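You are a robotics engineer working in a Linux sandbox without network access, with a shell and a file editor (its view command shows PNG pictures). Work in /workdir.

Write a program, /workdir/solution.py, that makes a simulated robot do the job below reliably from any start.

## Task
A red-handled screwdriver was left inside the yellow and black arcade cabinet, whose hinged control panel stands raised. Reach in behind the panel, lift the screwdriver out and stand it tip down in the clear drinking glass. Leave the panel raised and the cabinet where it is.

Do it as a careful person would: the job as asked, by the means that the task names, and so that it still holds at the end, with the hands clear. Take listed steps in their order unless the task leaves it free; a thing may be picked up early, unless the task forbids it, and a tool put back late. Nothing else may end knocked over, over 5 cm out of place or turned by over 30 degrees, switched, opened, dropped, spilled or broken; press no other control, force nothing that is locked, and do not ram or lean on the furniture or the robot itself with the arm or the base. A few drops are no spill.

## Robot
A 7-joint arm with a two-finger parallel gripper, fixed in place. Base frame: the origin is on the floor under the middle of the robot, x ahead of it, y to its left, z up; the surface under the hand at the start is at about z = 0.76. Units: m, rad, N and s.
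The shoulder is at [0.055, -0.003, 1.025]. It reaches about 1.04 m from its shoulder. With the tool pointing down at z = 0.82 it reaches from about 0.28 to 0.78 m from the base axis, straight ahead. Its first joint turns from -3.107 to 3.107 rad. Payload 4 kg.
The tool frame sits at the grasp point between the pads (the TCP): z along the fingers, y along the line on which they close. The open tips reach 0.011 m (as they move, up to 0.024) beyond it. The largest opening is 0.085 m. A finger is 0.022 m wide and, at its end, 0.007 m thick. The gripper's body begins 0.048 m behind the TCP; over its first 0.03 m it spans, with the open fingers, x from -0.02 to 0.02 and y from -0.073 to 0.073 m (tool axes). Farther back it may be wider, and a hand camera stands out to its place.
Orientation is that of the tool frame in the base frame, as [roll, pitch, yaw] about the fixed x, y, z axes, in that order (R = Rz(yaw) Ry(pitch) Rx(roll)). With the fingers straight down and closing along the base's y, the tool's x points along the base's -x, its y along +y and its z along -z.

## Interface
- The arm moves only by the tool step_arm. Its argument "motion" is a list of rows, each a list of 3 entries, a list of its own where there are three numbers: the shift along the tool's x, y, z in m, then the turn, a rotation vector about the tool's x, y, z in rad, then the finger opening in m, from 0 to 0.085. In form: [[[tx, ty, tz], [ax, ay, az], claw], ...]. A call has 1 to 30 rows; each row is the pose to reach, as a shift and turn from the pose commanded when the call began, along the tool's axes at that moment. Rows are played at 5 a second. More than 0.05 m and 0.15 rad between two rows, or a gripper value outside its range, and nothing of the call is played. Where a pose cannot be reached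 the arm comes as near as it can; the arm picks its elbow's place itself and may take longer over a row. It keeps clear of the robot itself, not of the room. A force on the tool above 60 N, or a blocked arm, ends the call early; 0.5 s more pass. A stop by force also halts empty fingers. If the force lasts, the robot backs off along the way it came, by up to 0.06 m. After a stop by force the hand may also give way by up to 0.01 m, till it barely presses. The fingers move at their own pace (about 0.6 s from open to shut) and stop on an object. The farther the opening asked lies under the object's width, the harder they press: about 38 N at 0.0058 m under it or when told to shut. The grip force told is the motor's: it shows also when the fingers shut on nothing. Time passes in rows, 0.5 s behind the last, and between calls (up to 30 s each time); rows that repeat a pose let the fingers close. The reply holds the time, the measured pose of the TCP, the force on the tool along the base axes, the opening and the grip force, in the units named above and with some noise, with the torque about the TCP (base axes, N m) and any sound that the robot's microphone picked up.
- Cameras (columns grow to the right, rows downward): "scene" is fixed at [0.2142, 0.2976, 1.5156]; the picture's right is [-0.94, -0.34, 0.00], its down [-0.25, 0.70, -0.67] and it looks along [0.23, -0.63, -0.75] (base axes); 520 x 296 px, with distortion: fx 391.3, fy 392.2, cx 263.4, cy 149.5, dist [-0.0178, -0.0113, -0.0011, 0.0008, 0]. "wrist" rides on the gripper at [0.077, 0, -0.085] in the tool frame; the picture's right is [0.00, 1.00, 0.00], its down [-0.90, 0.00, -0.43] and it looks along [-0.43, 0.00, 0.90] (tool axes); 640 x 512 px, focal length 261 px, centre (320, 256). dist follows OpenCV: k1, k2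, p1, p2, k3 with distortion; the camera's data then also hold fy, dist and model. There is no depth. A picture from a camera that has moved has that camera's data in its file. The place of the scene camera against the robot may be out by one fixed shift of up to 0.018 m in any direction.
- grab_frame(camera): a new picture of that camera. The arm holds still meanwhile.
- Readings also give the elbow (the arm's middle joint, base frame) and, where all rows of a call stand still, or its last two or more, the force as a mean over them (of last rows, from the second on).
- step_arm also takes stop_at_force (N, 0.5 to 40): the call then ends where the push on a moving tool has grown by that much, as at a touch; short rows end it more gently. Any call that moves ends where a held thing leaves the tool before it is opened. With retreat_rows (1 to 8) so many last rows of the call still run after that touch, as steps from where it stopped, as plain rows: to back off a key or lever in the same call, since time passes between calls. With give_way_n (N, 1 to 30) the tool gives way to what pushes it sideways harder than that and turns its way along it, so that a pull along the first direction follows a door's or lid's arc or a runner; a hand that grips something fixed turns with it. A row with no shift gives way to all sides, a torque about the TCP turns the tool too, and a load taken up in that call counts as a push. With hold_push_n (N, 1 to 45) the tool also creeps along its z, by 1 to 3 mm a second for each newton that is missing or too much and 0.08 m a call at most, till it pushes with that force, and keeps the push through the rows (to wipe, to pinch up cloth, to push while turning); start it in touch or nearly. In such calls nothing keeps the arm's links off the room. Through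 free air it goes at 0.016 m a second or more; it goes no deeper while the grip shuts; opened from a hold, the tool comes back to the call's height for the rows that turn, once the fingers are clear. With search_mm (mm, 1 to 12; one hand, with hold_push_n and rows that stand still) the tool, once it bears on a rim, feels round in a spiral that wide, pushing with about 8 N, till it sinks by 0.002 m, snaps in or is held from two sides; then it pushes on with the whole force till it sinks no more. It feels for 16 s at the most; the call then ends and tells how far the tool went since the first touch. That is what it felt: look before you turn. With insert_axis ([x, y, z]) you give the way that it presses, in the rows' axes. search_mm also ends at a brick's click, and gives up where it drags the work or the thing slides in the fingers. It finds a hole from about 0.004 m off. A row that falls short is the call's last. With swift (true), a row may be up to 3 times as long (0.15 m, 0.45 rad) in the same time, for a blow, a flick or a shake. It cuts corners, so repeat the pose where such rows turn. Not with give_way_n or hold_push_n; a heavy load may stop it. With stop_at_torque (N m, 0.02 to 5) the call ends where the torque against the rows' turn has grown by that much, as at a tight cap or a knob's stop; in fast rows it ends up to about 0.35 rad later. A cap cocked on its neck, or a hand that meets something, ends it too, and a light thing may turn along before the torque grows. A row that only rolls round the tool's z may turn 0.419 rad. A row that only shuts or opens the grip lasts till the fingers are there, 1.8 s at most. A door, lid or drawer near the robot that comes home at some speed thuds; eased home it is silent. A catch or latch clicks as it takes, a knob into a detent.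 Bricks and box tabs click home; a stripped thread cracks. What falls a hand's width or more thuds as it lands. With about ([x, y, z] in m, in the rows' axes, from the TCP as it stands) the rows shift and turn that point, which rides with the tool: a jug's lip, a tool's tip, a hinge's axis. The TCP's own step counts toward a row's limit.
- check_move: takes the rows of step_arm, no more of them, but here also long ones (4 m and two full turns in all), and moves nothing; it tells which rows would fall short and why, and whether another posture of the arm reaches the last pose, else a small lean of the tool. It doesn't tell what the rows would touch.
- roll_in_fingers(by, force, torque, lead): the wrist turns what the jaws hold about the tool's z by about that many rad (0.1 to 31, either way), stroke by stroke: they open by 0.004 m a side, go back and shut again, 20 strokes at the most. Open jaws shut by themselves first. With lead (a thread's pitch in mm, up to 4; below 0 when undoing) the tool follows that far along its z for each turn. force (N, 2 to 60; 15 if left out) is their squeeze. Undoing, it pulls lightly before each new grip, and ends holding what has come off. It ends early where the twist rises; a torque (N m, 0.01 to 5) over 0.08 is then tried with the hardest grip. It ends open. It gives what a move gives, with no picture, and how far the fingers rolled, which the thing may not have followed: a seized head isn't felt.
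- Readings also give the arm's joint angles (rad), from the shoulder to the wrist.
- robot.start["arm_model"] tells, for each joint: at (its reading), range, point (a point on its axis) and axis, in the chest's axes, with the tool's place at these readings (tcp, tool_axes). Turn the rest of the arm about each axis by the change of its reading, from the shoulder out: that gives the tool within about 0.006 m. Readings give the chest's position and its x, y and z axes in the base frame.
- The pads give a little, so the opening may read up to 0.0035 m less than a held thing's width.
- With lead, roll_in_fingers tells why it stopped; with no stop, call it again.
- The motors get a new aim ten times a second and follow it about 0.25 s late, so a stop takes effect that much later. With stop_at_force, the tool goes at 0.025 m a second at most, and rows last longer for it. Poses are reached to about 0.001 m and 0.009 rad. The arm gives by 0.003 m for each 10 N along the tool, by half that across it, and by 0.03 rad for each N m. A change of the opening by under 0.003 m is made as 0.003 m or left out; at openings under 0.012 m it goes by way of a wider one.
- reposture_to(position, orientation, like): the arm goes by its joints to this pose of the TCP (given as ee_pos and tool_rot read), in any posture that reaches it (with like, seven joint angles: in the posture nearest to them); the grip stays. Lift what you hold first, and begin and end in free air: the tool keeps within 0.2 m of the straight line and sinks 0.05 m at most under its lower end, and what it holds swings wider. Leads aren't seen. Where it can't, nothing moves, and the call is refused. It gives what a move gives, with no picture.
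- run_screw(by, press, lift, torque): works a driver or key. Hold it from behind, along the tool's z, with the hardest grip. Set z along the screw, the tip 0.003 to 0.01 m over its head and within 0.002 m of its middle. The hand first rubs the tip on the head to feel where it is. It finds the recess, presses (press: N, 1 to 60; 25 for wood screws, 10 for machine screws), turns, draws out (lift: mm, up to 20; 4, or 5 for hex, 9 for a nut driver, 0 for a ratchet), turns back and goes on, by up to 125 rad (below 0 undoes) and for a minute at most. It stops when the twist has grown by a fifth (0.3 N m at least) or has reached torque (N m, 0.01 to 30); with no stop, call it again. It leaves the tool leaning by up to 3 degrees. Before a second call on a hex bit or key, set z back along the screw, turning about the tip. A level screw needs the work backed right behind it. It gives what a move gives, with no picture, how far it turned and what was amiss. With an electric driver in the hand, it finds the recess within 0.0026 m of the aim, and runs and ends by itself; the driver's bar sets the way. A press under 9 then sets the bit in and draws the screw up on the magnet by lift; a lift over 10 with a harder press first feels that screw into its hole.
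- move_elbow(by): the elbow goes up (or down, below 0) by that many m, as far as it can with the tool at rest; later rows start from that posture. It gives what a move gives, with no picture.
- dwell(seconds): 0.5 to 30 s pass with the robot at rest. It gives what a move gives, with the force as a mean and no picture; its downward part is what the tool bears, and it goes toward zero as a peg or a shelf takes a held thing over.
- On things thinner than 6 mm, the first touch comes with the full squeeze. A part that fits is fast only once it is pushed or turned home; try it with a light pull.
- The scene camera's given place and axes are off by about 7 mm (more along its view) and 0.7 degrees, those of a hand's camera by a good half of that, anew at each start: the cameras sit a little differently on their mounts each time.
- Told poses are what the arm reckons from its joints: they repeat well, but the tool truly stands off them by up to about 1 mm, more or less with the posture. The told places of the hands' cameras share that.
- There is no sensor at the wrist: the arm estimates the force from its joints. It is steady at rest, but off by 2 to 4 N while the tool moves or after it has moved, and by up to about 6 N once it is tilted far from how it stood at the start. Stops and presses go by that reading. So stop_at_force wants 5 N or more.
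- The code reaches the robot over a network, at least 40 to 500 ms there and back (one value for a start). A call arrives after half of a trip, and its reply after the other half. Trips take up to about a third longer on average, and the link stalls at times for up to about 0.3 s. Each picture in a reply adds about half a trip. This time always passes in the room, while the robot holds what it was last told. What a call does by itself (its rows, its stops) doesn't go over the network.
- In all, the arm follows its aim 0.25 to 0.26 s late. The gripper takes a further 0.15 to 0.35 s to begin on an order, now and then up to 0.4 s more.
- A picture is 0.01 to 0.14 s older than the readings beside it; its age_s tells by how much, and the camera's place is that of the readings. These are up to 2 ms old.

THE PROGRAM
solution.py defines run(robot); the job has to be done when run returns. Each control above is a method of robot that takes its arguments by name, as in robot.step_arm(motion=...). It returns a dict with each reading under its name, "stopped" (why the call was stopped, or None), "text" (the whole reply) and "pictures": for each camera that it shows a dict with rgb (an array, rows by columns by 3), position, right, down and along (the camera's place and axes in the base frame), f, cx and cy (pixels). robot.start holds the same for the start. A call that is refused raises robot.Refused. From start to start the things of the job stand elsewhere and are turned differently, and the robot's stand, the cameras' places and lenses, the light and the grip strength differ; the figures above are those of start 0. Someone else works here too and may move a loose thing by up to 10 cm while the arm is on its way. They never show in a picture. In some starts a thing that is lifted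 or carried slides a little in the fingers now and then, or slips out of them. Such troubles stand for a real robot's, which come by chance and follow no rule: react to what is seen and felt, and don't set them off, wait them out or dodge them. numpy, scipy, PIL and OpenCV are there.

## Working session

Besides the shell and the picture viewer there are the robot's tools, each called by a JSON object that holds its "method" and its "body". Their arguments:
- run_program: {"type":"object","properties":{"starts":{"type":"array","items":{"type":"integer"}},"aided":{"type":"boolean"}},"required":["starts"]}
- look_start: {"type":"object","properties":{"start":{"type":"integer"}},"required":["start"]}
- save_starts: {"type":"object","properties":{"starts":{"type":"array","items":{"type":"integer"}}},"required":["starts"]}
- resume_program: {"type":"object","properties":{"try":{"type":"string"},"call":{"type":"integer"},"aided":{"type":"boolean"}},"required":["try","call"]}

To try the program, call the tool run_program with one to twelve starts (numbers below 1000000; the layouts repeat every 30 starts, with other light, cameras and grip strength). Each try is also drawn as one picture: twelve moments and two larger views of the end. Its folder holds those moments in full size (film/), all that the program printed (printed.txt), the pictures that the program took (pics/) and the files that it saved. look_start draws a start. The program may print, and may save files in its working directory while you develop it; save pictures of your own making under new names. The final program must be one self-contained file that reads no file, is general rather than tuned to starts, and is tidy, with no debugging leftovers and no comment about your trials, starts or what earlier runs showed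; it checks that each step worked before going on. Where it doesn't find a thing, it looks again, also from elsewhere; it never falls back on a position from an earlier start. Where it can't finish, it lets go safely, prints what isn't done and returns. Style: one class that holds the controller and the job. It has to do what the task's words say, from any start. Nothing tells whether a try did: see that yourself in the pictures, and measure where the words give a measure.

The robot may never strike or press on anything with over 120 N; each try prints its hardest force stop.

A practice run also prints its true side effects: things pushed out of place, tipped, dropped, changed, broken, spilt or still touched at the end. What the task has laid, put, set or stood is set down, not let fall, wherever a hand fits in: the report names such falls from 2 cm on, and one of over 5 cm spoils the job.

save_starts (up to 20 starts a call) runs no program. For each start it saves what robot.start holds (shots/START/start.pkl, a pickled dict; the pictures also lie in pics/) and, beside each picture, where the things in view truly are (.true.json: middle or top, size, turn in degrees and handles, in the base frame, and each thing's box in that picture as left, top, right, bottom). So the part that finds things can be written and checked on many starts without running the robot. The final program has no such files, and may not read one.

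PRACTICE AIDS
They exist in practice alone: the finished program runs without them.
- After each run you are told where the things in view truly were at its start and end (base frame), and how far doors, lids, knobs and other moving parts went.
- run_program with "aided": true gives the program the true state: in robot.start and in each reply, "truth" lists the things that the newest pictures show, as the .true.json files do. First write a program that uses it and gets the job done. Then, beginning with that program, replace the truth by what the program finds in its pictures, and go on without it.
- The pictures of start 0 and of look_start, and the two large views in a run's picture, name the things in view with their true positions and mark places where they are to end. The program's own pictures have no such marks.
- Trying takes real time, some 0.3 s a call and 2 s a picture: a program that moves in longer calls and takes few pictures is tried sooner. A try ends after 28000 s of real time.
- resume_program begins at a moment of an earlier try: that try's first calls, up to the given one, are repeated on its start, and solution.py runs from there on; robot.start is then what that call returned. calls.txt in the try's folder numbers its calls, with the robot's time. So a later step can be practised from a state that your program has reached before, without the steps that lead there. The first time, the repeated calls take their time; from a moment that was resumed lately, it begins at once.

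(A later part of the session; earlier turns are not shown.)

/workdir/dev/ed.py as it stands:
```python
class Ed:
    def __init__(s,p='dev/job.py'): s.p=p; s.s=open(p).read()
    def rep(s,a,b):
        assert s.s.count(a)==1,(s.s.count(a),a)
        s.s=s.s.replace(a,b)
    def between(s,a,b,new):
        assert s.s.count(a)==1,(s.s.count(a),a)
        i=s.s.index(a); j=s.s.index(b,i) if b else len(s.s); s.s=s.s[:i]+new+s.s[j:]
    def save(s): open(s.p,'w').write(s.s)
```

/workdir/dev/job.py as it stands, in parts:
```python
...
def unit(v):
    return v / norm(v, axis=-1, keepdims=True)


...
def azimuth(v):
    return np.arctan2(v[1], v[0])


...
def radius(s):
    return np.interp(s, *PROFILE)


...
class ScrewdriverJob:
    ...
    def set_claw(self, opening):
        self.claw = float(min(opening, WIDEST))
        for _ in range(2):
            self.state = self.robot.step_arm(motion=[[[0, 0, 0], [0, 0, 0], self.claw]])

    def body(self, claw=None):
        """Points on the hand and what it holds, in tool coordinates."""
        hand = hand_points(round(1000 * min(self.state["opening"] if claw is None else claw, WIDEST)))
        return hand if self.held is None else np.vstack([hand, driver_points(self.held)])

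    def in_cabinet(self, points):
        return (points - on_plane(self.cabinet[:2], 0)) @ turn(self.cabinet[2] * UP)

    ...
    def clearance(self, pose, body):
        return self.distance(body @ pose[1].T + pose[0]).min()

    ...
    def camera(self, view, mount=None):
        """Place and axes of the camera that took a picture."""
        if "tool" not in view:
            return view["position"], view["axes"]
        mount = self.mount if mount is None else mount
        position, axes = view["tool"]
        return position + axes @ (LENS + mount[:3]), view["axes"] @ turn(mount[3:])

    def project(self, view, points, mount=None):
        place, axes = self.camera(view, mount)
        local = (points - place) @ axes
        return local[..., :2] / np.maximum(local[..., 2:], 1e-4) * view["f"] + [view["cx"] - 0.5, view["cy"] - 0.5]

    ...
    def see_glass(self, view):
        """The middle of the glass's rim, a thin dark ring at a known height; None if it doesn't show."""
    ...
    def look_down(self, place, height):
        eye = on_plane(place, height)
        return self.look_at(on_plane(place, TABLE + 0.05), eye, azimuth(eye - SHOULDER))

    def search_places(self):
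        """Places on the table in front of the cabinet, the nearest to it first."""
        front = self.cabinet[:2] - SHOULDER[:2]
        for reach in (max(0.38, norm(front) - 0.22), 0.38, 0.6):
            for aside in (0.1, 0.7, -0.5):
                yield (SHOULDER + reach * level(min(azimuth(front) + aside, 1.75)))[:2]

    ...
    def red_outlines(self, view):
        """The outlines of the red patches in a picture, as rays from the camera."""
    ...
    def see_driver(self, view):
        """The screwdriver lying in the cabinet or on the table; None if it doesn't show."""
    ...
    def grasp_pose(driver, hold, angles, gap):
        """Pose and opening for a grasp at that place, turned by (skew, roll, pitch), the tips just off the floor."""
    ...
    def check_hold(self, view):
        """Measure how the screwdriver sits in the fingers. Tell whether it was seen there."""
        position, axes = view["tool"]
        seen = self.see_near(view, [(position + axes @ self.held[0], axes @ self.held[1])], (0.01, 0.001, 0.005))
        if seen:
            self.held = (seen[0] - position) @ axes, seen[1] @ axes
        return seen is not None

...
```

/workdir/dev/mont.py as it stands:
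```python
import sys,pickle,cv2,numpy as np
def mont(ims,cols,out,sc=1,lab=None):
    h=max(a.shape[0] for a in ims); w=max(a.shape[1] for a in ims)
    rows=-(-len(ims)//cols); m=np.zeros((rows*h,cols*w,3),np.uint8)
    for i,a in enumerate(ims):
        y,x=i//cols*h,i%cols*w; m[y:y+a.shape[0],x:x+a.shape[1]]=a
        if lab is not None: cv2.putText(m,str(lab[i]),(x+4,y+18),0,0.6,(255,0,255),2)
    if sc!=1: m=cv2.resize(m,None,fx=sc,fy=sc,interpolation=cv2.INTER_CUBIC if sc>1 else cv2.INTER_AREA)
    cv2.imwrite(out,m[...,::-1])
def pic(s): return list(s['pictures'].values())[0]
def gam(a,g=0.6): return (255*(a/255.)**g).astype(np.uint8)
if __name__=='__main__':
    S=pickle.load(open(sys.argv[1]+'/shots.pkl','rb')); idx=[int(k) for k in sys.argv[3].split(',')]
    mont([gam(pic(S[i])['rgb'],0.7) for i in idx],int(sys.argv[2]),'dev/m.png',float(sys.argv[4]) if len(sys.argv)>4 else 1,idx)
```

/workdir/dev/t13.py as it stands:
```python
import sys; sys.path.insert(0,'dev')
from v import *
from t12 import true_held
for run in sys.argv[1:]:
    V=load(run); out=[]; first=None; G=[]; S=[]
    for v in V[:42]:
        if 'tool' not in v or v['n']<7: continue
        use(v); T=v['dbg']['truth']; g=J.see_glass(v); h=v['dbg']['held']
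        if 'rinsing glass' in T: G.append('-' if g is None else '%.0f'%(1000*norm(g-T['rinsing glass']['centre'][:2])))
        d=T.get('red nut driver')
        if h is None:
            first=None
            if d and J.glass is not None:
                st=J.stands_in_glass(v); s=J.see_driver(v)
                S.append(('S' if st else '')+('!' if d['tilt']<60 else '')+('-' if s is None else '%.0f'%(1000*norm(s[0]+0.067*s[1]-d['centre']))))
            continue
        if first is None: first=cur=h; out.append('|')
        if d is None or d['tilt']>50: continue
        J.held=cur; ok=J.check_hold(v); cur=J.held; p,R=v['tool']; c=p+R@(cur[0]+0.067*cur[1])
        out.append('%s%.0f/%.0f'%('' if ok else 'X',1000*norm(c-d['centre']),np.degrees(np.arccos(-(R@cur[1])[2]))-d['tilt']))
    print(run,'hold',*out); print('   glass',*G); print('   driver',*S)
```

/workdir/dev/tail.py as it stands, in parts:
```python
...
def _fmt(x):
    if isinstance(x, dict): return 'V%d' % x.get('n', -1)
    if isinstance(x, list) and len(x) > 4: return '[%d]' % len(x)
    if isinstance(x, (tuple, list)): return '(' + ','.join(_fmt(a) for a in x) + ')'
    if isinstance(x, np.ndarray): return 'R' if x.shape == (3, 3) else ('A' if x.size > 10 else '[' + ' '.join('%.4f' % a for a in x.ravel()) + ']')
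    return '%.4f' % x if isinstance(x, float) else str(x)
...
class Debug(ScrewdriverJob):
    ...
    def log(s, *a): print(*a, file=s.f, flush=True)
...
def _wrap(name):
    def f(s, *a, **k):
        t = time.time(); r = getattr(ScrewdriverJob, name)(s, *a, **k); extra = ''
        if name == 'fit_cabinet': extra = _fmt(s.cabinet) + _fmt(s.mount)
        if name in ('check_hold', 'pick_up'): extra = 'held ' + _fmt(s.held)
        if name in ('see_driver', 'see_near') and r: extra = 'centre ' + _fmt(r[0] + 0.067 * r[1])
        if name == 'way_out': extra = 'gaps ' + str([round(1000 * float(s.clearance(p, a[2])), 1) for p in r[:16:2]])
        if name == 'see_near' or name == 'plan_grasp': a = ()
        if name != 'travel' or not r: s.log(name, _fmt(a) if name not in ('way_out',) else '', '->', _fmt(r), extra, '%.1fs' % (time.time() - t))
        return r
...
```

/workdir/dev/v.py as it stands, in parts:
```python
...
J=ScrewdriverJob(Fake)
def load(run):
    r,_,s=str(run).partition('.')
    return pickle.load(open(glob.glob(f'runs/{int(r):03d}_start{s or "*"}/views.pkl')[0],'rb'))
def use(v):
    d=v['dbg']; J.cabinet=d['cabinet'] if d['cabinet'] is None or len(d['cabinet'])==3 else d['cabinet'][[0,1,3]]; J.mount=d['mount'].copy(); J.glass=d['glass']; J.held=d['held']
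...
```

View /workdir/dev/m.png

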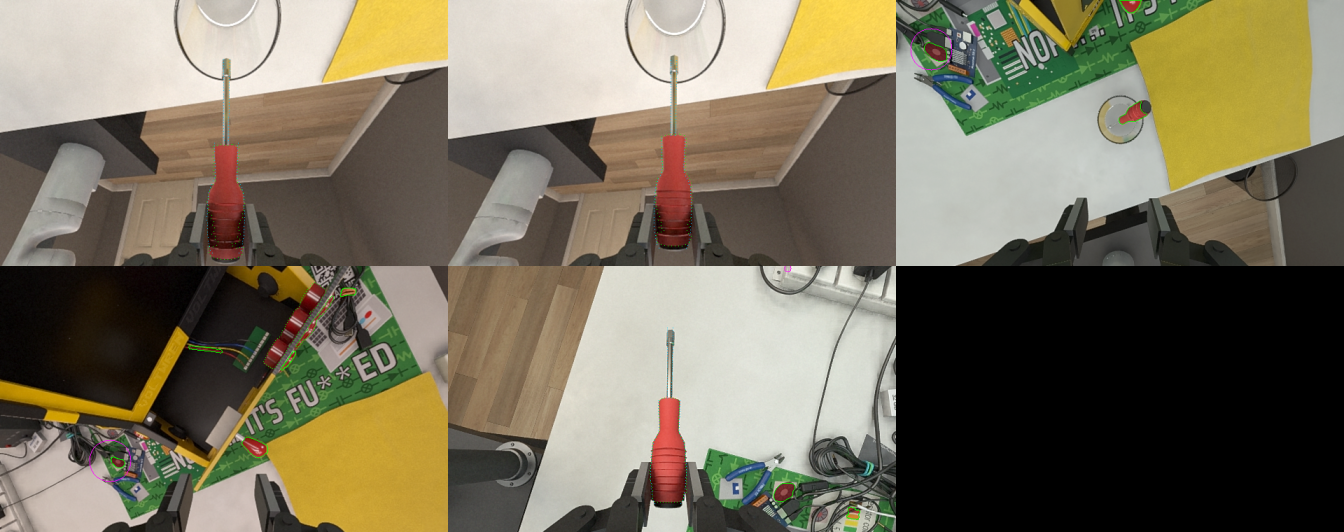

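```bash
cd /workdir && python - <<'EOF'
import sys; sys.path.insert(0,'dev')
from ed import Ed
e=Ed()
e.rep('''        red = rgb[..., 0] - rgb[..., 1:].max(axis=2)
''','''        r, g, b = np.moveaxis(rgb, 2, 0)
        red = np.maximum(r - np.maximum(g, b) - np.maximum(g - b, 0), 0)
''')
e.rep('(red > 0.4 * rgb[..., 0]) & (red > 32)','(red > 0.33 * r) & (red > 28)')
e.rep('if option[0] < 0.35])','if option[0] < 0.45])')
e.rep('''        for place, height in places + [(p, 1.17) for p in self.search_places()]:
            view = self.look_down(place, height)
            self.driver = self.see_driver(view) if view else None
            if self.driver:
                return
''','''        for place, height in places + [(p, 1.17) for p in self.search_places()]:
            for _ in range(2):
                view = self.look_down(place, height)
                seen = self.see_driver(view) if view else None
                if seen is None:
                    break
                if height <= 1.1 and norm(seen[0][:2] - place) < 0.12:
                    self.driver = seen
                    return
                place, height = (seen[0] + 0.04 * seen[1])[:2], 1.04
''')
e.rep('''        seen = self.see_glass(view)
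        self.glass = self.glass if seen is None else seen
        return seen is not None
''','''        seen = self.see_glass(view)
        if seen is None or norm(seen - self.glass) > 0.13:
            return False
        self.glass = seen
        return True
''')
e.save()
EOF
python dev/t13.py 12.8 12.2 10.12 12.27 10.4 | grep -v glass
cat > dev/drop.py <<'EOF'

class Drops(Debug):
    rng=np.random.default_rng(SEED); left=NDROPS; armed=None
    def way_out(s,start,angles,body,top,driver=None):
        way=super().way_out(start,angles,body,top,driver)
        if driver is None and s.left>0 and top==1.04:
            s.left-=1; h=min(0.015+s.rng.exponential(0.075),0.22); s.armed=h
            return [p for p in way if p[0][2]<start[2]+h]+[None]+way
        return way
    def follow(s,poses,guard=None):
        if s.armed and any(p is None for p in poses):
            k=[p is None for p in poses].index(True); ok=super().follow(poses[:k],guard); h,s.armed=s.armed,None
            if s.held: s.set_claw(s.state['opening']+0.006); s.held=None; s.set_claw(0)
            poses[:]=poses[k+1:]; s.log('DROP from %.0f'%(1000*h),ok); return False
        return super().follow(poses,guard)
    def back_out(s,way): return super().back_out([p for p in way if p is not None])
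    def plan_grasp(s,d):
        r=super().plan_grasp(d); pose,claw,_=s.grasp_pose(d,*r); c=s.in_cabinet(d[0]); t=s.views[-1]['dbg']['truth'].get('red nut driver')
        s.log('PLAN u%.0f v%.0f h%.0f hold %.3f gap %.1f'%(1000*c[0],1000*c[1],np.degrees((azimuth(d[1])-s.cabinet[2]+np.pi)%(2*np.pi)-np.pi),r[0],1000*s.clearance(pose,s.body(claw))),_fmt(r[1]),t and ('err',np.round(1000*(d[0]+0.067*d[1]-t['centre'])).tolist(),t['tilt'])); return r
def run(robot):
    j=Drops(robot)
    try: j.run()
    finally: pickle.dump(j.views,open('views.pkl','wb'))
EOF
sed -i "s/s.log(name, _fmt(a) if name not in ('way_out',) else '',/s.log(name, _fmt(a) if name not in ('way_out', 'back_out') else '',/" dev/tail.py
(cat dev/job.py dev/tail.py; echo 'SEED=int(time.time()*1000)%100000; NDROPS=8'; cat dev/drop.py) > solution.py; python dev/mock.py 0 | tail -3
```

```text
12.8 hold | | X2/-1 X2/-1 2/-1 4/-3 4/-3 4/-1
   driver 0 1 1 2 S!416 !-
12.2 hold | | 0/0 1/-0 1/-0 2/-0 2/-0 2/-0
   driver 1 3 2 1 2 1 S!- !-
10.12 hold | 4/-4 4/-5 | 1/-1 2/-2 4/-2 1/-2 1/-1 | 1/-0
   driver 1 1 4 3 4 3 0 2 1 1 S!-
12.27 hold | 3/-2 1/2 | 2/-1 X2/-1 1/-2 1/-2 2/-4 X2/-4
   driver 1 0 1 1 0 1 1 1 1 1 1 1 1 1 1 1 1 1 S!388 !-
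10.4 hold | | 2/2 2/1
   driver 1 1 1 2 S!-
The screwdriver stands tip down in the glass.
The cabinet stands in its place with the panel raised.
0 calls 48 max strain 0.023 max q7 2.44 14s
```

{"method": "run_program", "body": {"starts": [1,9,28], "aided": true}}

```text
start 1: the program ran to its end; ended at 242 s after 87 calls; force stops 0; side effects: red driver was dropped, not set down; picture: runs/016_start1/film.png
truly, at the start (base frame, m): red nut driver middle [0.661, -0.186, 0.793], turned -90.0 degrees; beaker top [0.419, -0.066, 0.772], turned 11.0 degrees; joystick middle [0.526, -0.205, 0.888], turned to -0.9 degrees (shut 0.0, open -12.0); coin button middle [0.629, -0.03, 0.875], slid to -0.0 (shut 0.0, open 0.003); rinsing glass middle [0.419, -0.066, 0.806], turned 11.0 degrees; arcade control panel middle [0.601, -0.251, 0.893], turned to 75.0 degrees (shut 0.0, open 75.0); screen link lead middle [0.736, 0.014, 0.988]; y button middle [0.609, -0.298, 0.914], slid to -0.0 (shut 0.0, open 0.003); arcade cabinet middle [0.709, -0.197, 0.959], turned -60.0 degrees; b button middle [0.616, -0.296, 0.876], slid to -0.0 (shut 0.0, open 0.003); x button middle [0.628, -0.331, 0.918], slid to -0.0 (shut 0.0, open 0.003); a button middle [0.634, -0.329, 0.881], slid to -0.0 (shut 0.0, open 0.003); l button middle [0.648, -0.363, 0.91], slid to -0.0 (shut 0.0, open 0.003); circuit board middle [0.609, 0.098, 0.769], turned -38.0 degrees; thin white cable middle [0.768, 0.029, 0.865]; blue nippers middle [0.582, 0.158, 0.767], turned -129.0 degrees
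truly, at the end (base frame, m): red nut driver middle [0.723, -0.182, 0.796], turned 59.0 degrees; arcade control panel middle [0.601, -0.251, 0.893], turned to 75.0 degrees (shut 0.0, open 75.0); joystick middle [0.526, -0.205, 0.888], turned to -0.9 degrees (shut 0.0, open -12.0); arcade cabinet middle [0.709, -0.197, 0.959], turned -60.0 degrees; coin button middle [0.629, -0.03, 0.875], slid to -0.0 (shut 0.0, open 0.003); screen link lead middle [0.736, 0.014, 0.988]; rinsing glass middle [0.419, -0.066, 0.806], turned 11.0 degrees; thin white cable middle [0.768, 0.029, 0.865]; barrel plug middle [0.669, 0.067, 0.767], turned -139.0 degrees; speaker cord middle [0.844, -0.417, 1.056]; circuit board middle [0.609, 0.098, 0.769], turned -38.0 degrees; usb extension cable middle [0.683, -0.477, 0.769], turned 149.0 degrees; microfibre cloth middle [0.353, -0.373, 0.763], its own corners [[0.188, -0.203, 0.763], [0.185, -0.527, 0.764], [0.508, -0.535, 0.765], [0.51, -0.212, 0.767]], 100% lying open; blue nippers middle [0.582, 0.158, 0.767], turned -129.0 degrees; nippers handle middle [0.553, 0.167, 0.767], turned to -0.0 degrees (shut 0.0, open 14.0); braided cable middle [0.785, 0.13, 0.777]
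truly, parts that move: joystick turns from 0 (shut) to -12 (open) degrees: -0.9 at the start, -0.9 to -0.9 on the way, -0.9 at the end; coin button slides from 0 (shut) to 3 (open) mm: -0 at the start, -0 to -0 on the way, -0 at the end; arcade control panel turns from 0 (shut) to 75 (open) degrees: 75 at the start, 75 to 75 on the way, 75 at the end; y button slides from 0 (shut) to 3 (open) mm: -0 at the start, -0 to -0 on the way, -0 at the end; b button slides from 0 (shut) to 3 (open) mm: -0 at the start, -0 to -0 on the way, -0 at the end; x button slides from 0 (shut) to 3 (open) mm: -0 at the start, -0 to -0 on the way, -0 at the end; a button slides from 0 (shut) to 3 (open) mm: -0 at the start, -0 to -0 on the way, -0 at the end; l button slides from 0 (shut) to 3 (open) mm: -0 at the start, -0 to -0 on the way, -0 at the end
Not done: there is no room to grasp the screwdriver.

start 9: the program ran to its end; ended at 587 s after 185 calls; force stops 0; side effects: none; picture: runs/016_start9/film.png
truly, at the start (base frame, m): red nut driver middle [0.661, -0.286, 0.793], turned -90.0 degrees; beaker top [0.289, -0.247, 0.772], turned 3.0 degrees; joystick middle [0.526, -0.305, 0.888], turned to -0.9 degrees (shut 0.0, open -12.0); arcade control panel middle [0.601, -0.351, 0.893], turned to 75.0 degrees (shut 0.0, open 75.0); y button middle [0.609, -0.398, 0.914], slid to -0.0 (shut 0.0, open 0.003); coin button middle [0.629, -0.13, 0.875], slid to -0.0 (shut 0.0, open 0.003); x button middle [0.628, -0.431, 0.918], slid to -0.0 (shut 0.0, open 0.003); arcade cabinet middle [0.709, -0.297, 0.959], turned -60.0 degrees; a button middle [0.634, -0.429, 0.881], slid to -0.0 (shut 0.0, open 0.003); rinsing glass middle [0.289, -0.247,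 0.806], turned 3.0 degrees; l button middle [0.648, -0.463, 0.91], slid to -0.0 (shut 0.0, open 0.003); r button middle [0.654, -0.462, 0.872], slid to -0.0 (shut 0.0, open 0.003); thin white cable middle [0.768, -0.071, 0.865]; microfibre cloth middle [0.352, -0.473, 0.763], its own corners [[0.187, -0.303, 0.763], [0.185, -0.627, 0.764], [0.508, -0.635, 0.765], [0.51, -0.312, 0.767]], 100% lying open; circuit board middle [0.609, -0.002, 0.769], turned -38.0 degrees; blue nippers middle [0.582, 0.058, 0.767], turned -129.0 degrees
truly, at the end (base frame, m): red nut driver middle [0.29, -0.24, 0.83], turned -133.0 degrees; joystick middle [0.526, -0.305, 0.888], turned to -0.9 degrees (shut 0.0, open -12.0); arcade control panel middle [0.601, -0.351, 0.893], turned to 75.0 degrees (shut 0.0, open 75.0); y button middle [0.609, -0.398, 0.914], slid to -0.0 (shut 0.0, open 0.003); x button middle [0.628, -0.431, 0.918], slid to -0.0 (shut 0.0, open 0.003); a button middle [0.634, -0.429, 0.881], slid to -0.0 (shut 0.0, open 0.003); arcade cabinet middle [0.709, -0.297, 0.959], turned -60.0 degrees; l button middle [0.648, -0.463, 0.91], slid to -0.0 (shut 0.0, open 0.003); rinsing glass middle [0.289, -0.247, 0.806], turned 3.0 degrees; microfibre cloth middle [0.352, -0.473, 0.763], its own corners [[0.187, -0.303, 0.763], [0.185, -0.627, 0.764], [0.508, -0.635, 0.765], [0.51, -0.312, 0.767]], 100% lying open; barrel plug middle [0.669, -0.033, 0.767], turned -139.0 degrees; circuit board middle [0.609, -0.002, 0.769], turned -38.0 degrees; usb extension cable middle [0.683, -0.577, 0.769], turned 149.0 degrees; board power plug middle [0.652, 0.009, 0.767], turned -38.0 degrees
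truly, parts that move: joystick turns from 0 (shut) to -12 (open) degrees: -0.9 at the start, -0.9 to -0.9 on the way, -0.9 at the end; arcade control panel turns from 0 (shut) to 75 (open) degrees: 75 at the start, 75 to 75 on the way, 75 at the end; y button slides from 0 (shut) to 3 (open) mm: -0 at the start, -0 to -0 on the way, -0 at the end; coin button slides from 0 (shut) to 3 (open) mm: -0 at the start, -0 to -0 on the way, -0 at the end; x button slides from 0 (shut) to 3 (open) mm: -0 at the start, -0 to -0 on the way, -0 at the end; a button slides from 0 (shut) to 3 (open) mm: -0 at the start, -0 to -0 on the way, -0 at the end; l button slides from 0 (shut) to 3 (open) mm: -0 at the start, -0 to -0 on the way, -0 at the end; r button slides from 0 (shut) to 3 (open) mm: -0 at the start, -0 to -0 on the way, -0 at the end
The screwdriver stands tip down in the glass.
The cabinet stands in its place with the panel raised.

start 28: the program ran to its end; ended at 774 s after 281 calls; force stops 0; side effects: none; picture: runs/016_start28/film.png
truly, at the start (base frame, m): red nut driver middle [0.661, -0.536, 0.793], turned -90.0 degrees; rinsing glass middle [0.29, -0.411, 0.806], turned 7.0 degrees; nippers handle middle [0.553, -0.183, 0.767], turned to -0.0 degrees (shut 0.0, open 14.0); coin button middle [0.628, -0.38, 0.875], slid to -0.0 (shut 0.0, open 0.003); blue nippers middle [0.582, -0.192, 0.767], turned -129.0 degrees; circuit board middle [0.609, -0.252, 0.769], turned -38.0 degrees; video plug middle [0.641, -0.225, 0.768], turned -38.0 degrees; joystick middle [0.526, -0.555, 0.888], turned to -0.9 degrees (shut 0.0, open -12.0); board power plug middle [0.652, -0.241, 0.767], turned -38.0 degrees; barrel plug middle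 [0.669, -0.283, 0.767], turned -139.0 degrees; board power lead middle [0.68, -0.196, 0.777]; inline switch box middle [0.675, -0.179, 0.768], turned 23.0 degrees; thin white cable middle [0.768, -0.321, 0.865]; arcade control panel middle [0.601, -0.601, 0.893], turned to 75.0 degrees (shut 0.0, open 75.0); board supply cord middle [0.671, -0.021, 0.774]; start button middle [0.596, -0.576, 0.811], slid to -0.0 (shut 0.0, open 0.003)
truly, at the end (base frame, m): red nut driver middle [0.292, -0.404, 0.829], turned -73.0 degrees; joystick middle [0.526, -0.555, 0.888], turned to -0.9 degrees (shut 0.0, open -12.0); arcade control panel middle [0.601, -0.601, 0.893], turned to 75.0 degrees (shut 0.0, open 75.0); y button middle [0.609, -0.648, 0.914], slid to -0.0 (shut 0.0, open 0.003); x button middle [0.628, -0.681, 0.918], slid to -0.0 (shut 0.0, open 0.003); b button middle [0.616, -0.646, 0.876], slid to -0.0 (shut 0.0, open 0.003); arcade cabinet middle [0.709, -0.547, 0.959], turned -60.0 degrees; a button middle [0.634, -0.679, 0.881], slid to -0.0 (shut 0.0, open 0.003); start button middle [0.596, -0.576, 0.811], slid to -0.0 (shut 0.0, open 0.003); l button middle [0.648, -0.713, 0.91], slid to -0.0 (shut 0.0, open 0.003); select button middle [0.625, -0.625, 0.811], slid to -0.0 (shut 0.0, open 0.003); rinsing glass middle [0.29, -0.411, 0.806], turned 7.0 degrees; exit button middle [0.819, -0.698, 0.875], slid to -0.0 (shut 0.0, open 0.003); microfibre cloth middle [0.352, -0.723, 0.763], its own corners [[0.187, -0.553, 0.763], [0.185, -0.877, 0.764], [0.508, -0.885, 0.765], [0.51, -0.562, 0.767]], 100% lying open; barrel plug middle [0.669, -0.283, 0.767], turned -139.0 degrees; circuit board middle [0.609, -0.252, 0.769], turned -38.0 degrees
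truly, parts that move: nippers handle turns from 0 (shut) to 14 (open) degrees: -0 at the start, -0 to -0 on the way, -0 at the end; coin button slides from 0 (shut) to 3 (open) mm: -0 at the start, -0 to -0 on the way, -0 at the end; joystick turns from 0 (shut) to -12 (open) degrees: -0.9 at the start, -0.9 to -0.9 on the way, -0.9 at the end; arcade control panel turns from 0 (shut) to 75 (open) degrees: 75 at the start, 75 to 75 on the way, 75 at the end; start button slides from 0 (shut) to 3 (open) mm: -0 at the start, -0 to -0 on the way, -0 at the end; y button slides from 0 (shut) to 3 (open) mm: -0 at the start, -0 to -0 on the way, -0 at the end; x button slides from 0 (shut) to 3 (open) mm: -0 at the start, -0 to -0 on the way, -0 at the end; b button slides from 0 (shut) to 3 (open) mm: -0 at the start, -0 to -0 on the way, -0 at the end
The screwdriver stands tip down in the glass.
The cabinet stands in its place with the panel raised.
```

```bash
cd /workdir && for s in 1 9 28; do echo == $s; grep -E '^(PLAN|DROP|!!|still_lies.*False|see_driver.*None|lower_tip|travel)' runs/016_start$s/log.txt | sed 's/; the commanded.*//; s/ -> / /; s/!! STOP stopped in//' | cut -c1-120 | tr '\n' '|' | sed 's/|PLAN/\nPLAN/g'; echo; done
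```

```text
== 1
PLAN u14 v67 h-31 hold 0.069 gap 5.5 [-0.5298 0.1262 0.0406] ('err', [0.0, 0.0, -0.0], 87)|DROP from 161 True
PLAN u49 v29 h-30 hold 0.020 gap 4.7 [-0.5263 -0.1633 0.3990] ('err', [0.0, 1.0, -3.0], 91)|DROP from 22 True
PLAN u59 v39 h-37 hold 0.020 gap 4.9 [-0.3565 0.1293 0.0980] ('err', [0.0, 0.0, -2.0], 91)|DROP from 16 True
PLAN u65 v45 h-53 hold 0.020 gap 5.6 [-0.1649 0.1937 0.0653] ('err', [1.0, 0.0, -6.0], 95)|DROP from 78 True
PLAN u95 v64 h-60 hold 0.020 gap 0.1 [0.2944 0.1189 0.3857] ('err', [1.0, 1.0, -2.0], 90)|
== 9
PLAN u14 v67 h-31 hold 0.069 gap 5.6 [-0.5313 0.1282 0.0378] ('err', [-0.0, 1.0, 0.0], 87)| row 8: the held thing left the tool|DROP from 89 False
PLAN u41 v92 h-60 hold 0.062 gap 5.5 [0.0341 -0.0524 0.2653] ('err', [0.0, 1.0, -6.0], 95)|DROP from 102 True
PLAN u45 v77 h-54 hold 0.062 gap 5.8 [-0.1960 0.2238 0.0814] ('err', [0.0, 1.0, -4.0], 94)| row 17: the held thing left the tool|DROP from 143 False
PLAN u112 v23 h115 hold 0.069 gap 4.9 [3.3304 0.2588 -0.0233] ('err', [-0.0, 0.0, 1.0], 87)|DROP from 95 True
PLAN u107 v21 h123 hold 0.062 gap 6.3 [3.0555 0.2143 -0.0895] ('err', [-0.0, 0.0, 1.0], 87)|DROP from 55 True
PLAN u101 v20 h120 hold 0.062 gap 6.3 [3.1104 0.2015 -0.1302] ('err', [-0.0, 0.0, 1.0], 87)| row 4: the held thing left the tool|DROP from 147 False
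PLAN u103 v18 h123 hold 0.062 gap 6.2 [3.0638 0.1798 -0.1027] ('err', [-0.0, 1.0, 1.0], 87)|DROP from 39 True
PLAN u101 v23 h120 hold 0.062 gap 6.2 [3.1169 0.1947 -0.1260] ('err', [0.0, 0.0, 0.0], 87)|DROP from 69 True
PLAN u101 v19 h118 hold 0.062 gap 6.3 [3.1405 0.2091 -0.1081] ('err', [-1.0, 1.0, 1.0], 87)
PLAN u-48 v316 h-119 hold 0.020 gap 60.0 [0.0030 -0.0737 0.5413] ('err', [0.0, -0.0, -1.0], 87)|lower_tip (R) True  9.2s|
== 28
PLAN u15 v68 h-31 hold 0.069 gap 4.6 [-0.5486 0.0226 0.2645] ('err', [-0.0, 0.0, 1.0], 87)|DROP from 22 True
PLAN u41 v91 h-64 hold 0.069 gap 6.4 [0.0683 -0.0856 0.3216] ('err', [-0.0, -1.0, 0.0], 87)|DROP from 49 True
PLAN u38 v91 h-66 hold 0.069 gap 6.8 [0.0672 -0.0938 0.2875] ('err', [-0.0, -0.0, 1.0], 87)|DROP from 62 True
PLAN u36 v88 h-63 hold 0.069 gap 6.6 [0.0214 -0.0986 0.3146] ('err', [-0.0, -0.0, -7.0], 96)|DROP from 66 True
PLAN u47 v54 h-39 hold 0.020 gap 3.9 [-0.3416 -0.0858 0.2041] ('err', [0.0, -0.0, -2.0], 91)|DROP from 41 True
PLAN u80 v64 h-53 hold 0.020 gap 3.5 [0.0816 -0.0660 0.4495] ('err', [0.0, -1.0, -2.0], 90)|DROP from 51 True
PLAN u62 v66 h-53 hold 0.020 gap 3.9 [-0.0529 0.0258 0.2214] ('err', [0.0, -1.0, -3.0], 92)| row 5: the held thing left the tool|DROP from 23 False
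PLAN u58 v55 h-50 hold 0.020 gap 4.6 [-0.1913 0.0229 0.2429] ('err', [1.0, -1.0, -4.0], 93)|DROP from 18 True
PLAN u75 v57 h-49 hold 0.020 gap 4.2 [-0.0163 -0.0975 0.4516] ('err', [1.0, -0.0, -2.0], 90)|lower_tip (R) False  10.4s|lower_tip (R) False  9.7s|lower_tip (R) False  10.1s|lower_tip (R) False  10.2s|lower_tip (R) False  9.3s|lower_tip (R) False  10.4s
PLAN u-35 v325 h-120 hold 0.020 gap 60.0 [-0.0046 0.0064 0.5561] ('err', [-1.0, -0.0, -0.0], 87)| row 8: the held thing left the tool
PLAN u-16 v312 h-123 hold 0.020 gap 60.0 [-0.0091 -0.0002 0.5168] ('err', [-0.0, 0.0, -0.0], 87)| row 12: the held thing left the tool
PLAN u-21 v279 h-132 hold 0.020 gap 56.8 [0.0102 0.0220 0.4746] ('err', [-1.0, -1.0, -1.0], 87)| row 9: the held thing left the tool
PLAN u-24 v281 h-135 hold 0.020 gap 56.9 [0.0122 -0.0048 0.4736] ('err', [-0.0, -0.0, -1.0], 87)| row 15: the held thing left the tool
PLAN u-65 v213 h-130 hold 0.020 gap 15.2 [0.0330 0.1074 0.5474] ('err', [-0.0, -1.0, -1.0], 88)|lower_tip (R) True  12.5s|
```

```bash
cd /workdir && grep -v '^    #' runs/016_start28/log.txt | awk '/lower_tip/&&!d{d=1; for(i=NR-9;i<NR;i++)print a[i]} {a[NR]=$0} d&&n++<1' | cut -c1-170
cat > dev/t14.py <<'EOF'
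import sys; sys.path.insert(0,'dev')
from v import *
ims=[]
old=J.fit_driver
def fd(view,rays,guess,prior):
    r=old(view,rays,guess,prior); print('   fit',len(rays),'%.2f'%r[0],end=''); return r
J.fit_driver=fd
for a in sys.argv[1:]:
    run,i=a.split(':'); v=load(run)[int(i)]; use(v); print(a,end=''); ok=J.check_hold(v); print(ok)
    d=(v['tool'][0]+v['tool'][1]@J.held[0],v['tool'][1]@J.held[1]); x0,y0=275,150
    a=cv2.resize(v['rgb'][y0:y0+150,x0:x0+90],None,fx=3,fy=3,interpolation=cv2.INTER_CUBIC)
    dot=lambda q,col:cv2.circle(a,tuple(np.round((q-[x0,y0]+0.5)*3-0.5).astype(int).tolist()),1,col,-1)
    for r in J.red_outlines(v):
        for q in J.project(v,J.camera(v)[0]+r): dot(q,(0,255,0))
    side=unit(np.cross(d[1],d[0]-J.camera(v)[0]))
    for s in np.arange(0,.134,.003):
        for k in (1,-1): dot(J.project(v,d[0]+s*d[1]+k*side*radius(s)),(0,0,255))
    ims.append(a)
mont(ims,6,'dev/m.png',0.9)
EOF
python dev/t14.py 12.8:14 12.8:15 12.27:32 10.12:24
```

```text
way_out  -> [27] gaps [4.2, 3.3, 5.9, 8.1, 9.9, 15.6, 17.9, 15.8] 0.9s
pick_up () -> None held ([-0.0179 0.0000 0.0091],[0.8803 -0.0000 0.4744]) 58.4s
plan_insertion () -> R  0.1s
  look V29 wrist #173 ([0.263, -0.401, 0.946], 25) [0.29, -0.411, 0.806]
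see_near () -> ([0.2376 -0.3917 1.0064],[0.3586 -0.1385 -0.9232]) centre [0.2617 -0.4010 0.9446] 0.1s
check_hold (V29) -> True held ([-0.0195 0.0001 0.0078],[0.8669 0.0067 0.4986]) 0.1s
see_glass (V29) -> [0.2895 -0.4105]  0.0s
  look V30 wrist #175 ([0.278, -0.407, 0.88], 25) [0.29, -0.411, 0.806]
see_glass (V30) -> None  0.0s
lower_tip (R) -> False  10.4s
12.8:14   fit 46 0.48False
12.8:15   fit 46 0.57False
12.27:32   fit 42 0.43True
10.12:24   fit 34 0.03True
```

View /workdir/dev/m.png

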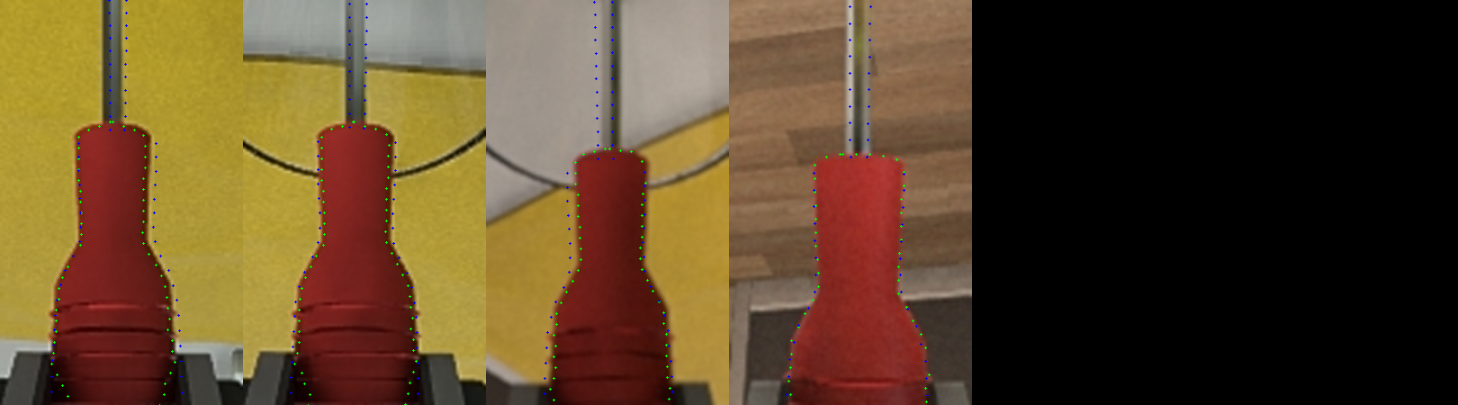

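```bash
cd /workdir; ls; ls dev; wc -l dev/job.py; cat dev/mk.sh; cat dev/ed.py
```

```text
dev
pics
runs
shots
solution.py
start0
ba.py
base.py
chk.py
coarse.py
crop.py
drop.py
drv.py
ed.py
fit1.pkl
fit1.py
geo.py
h1.py
h2.py
job.py
job_v1.py
kin.py
lg.sh
lib1.py
m.png
mk.sh
mock.py
mont.py
o1.py
o2.py
oA.txt
oF.txt
ortho.py
plan.py
proto1.py
scenes0.png
scenes1.png
summ.py
t1.py
t10.py
t11.py
t12.py
t13.py
t14.py
t2.py
t3.py
t4.py
t5.py
t6.py
t7.py
t8.py
t9.py
tail.py
v.py
wire.py
wr0.png
z.png
1052 dev/job.py
cd /workdir; cat dev/job.py dev/tail.py > solution.py; python -c "import solution"
class Ed:
    def __init__(s,p='dev/job.py'): s.p=p; s.s=open(p).read()
    def rep(s,a,b):
        assert s.s.count(a)==1,(s.s.count(a),a)
        s.s=s.s.replace(a,b)
    def between(s,a,b,new):
        assert s.s.count(a)==1,(s.s.count(a),a)
        i=s.s.index(a); j=s.s.index(b,i) if b else len(s.s); s.s=s.s[:i]+new+s.s[j:]
    def save(s): open(s.p,'w').write(s.s)
```

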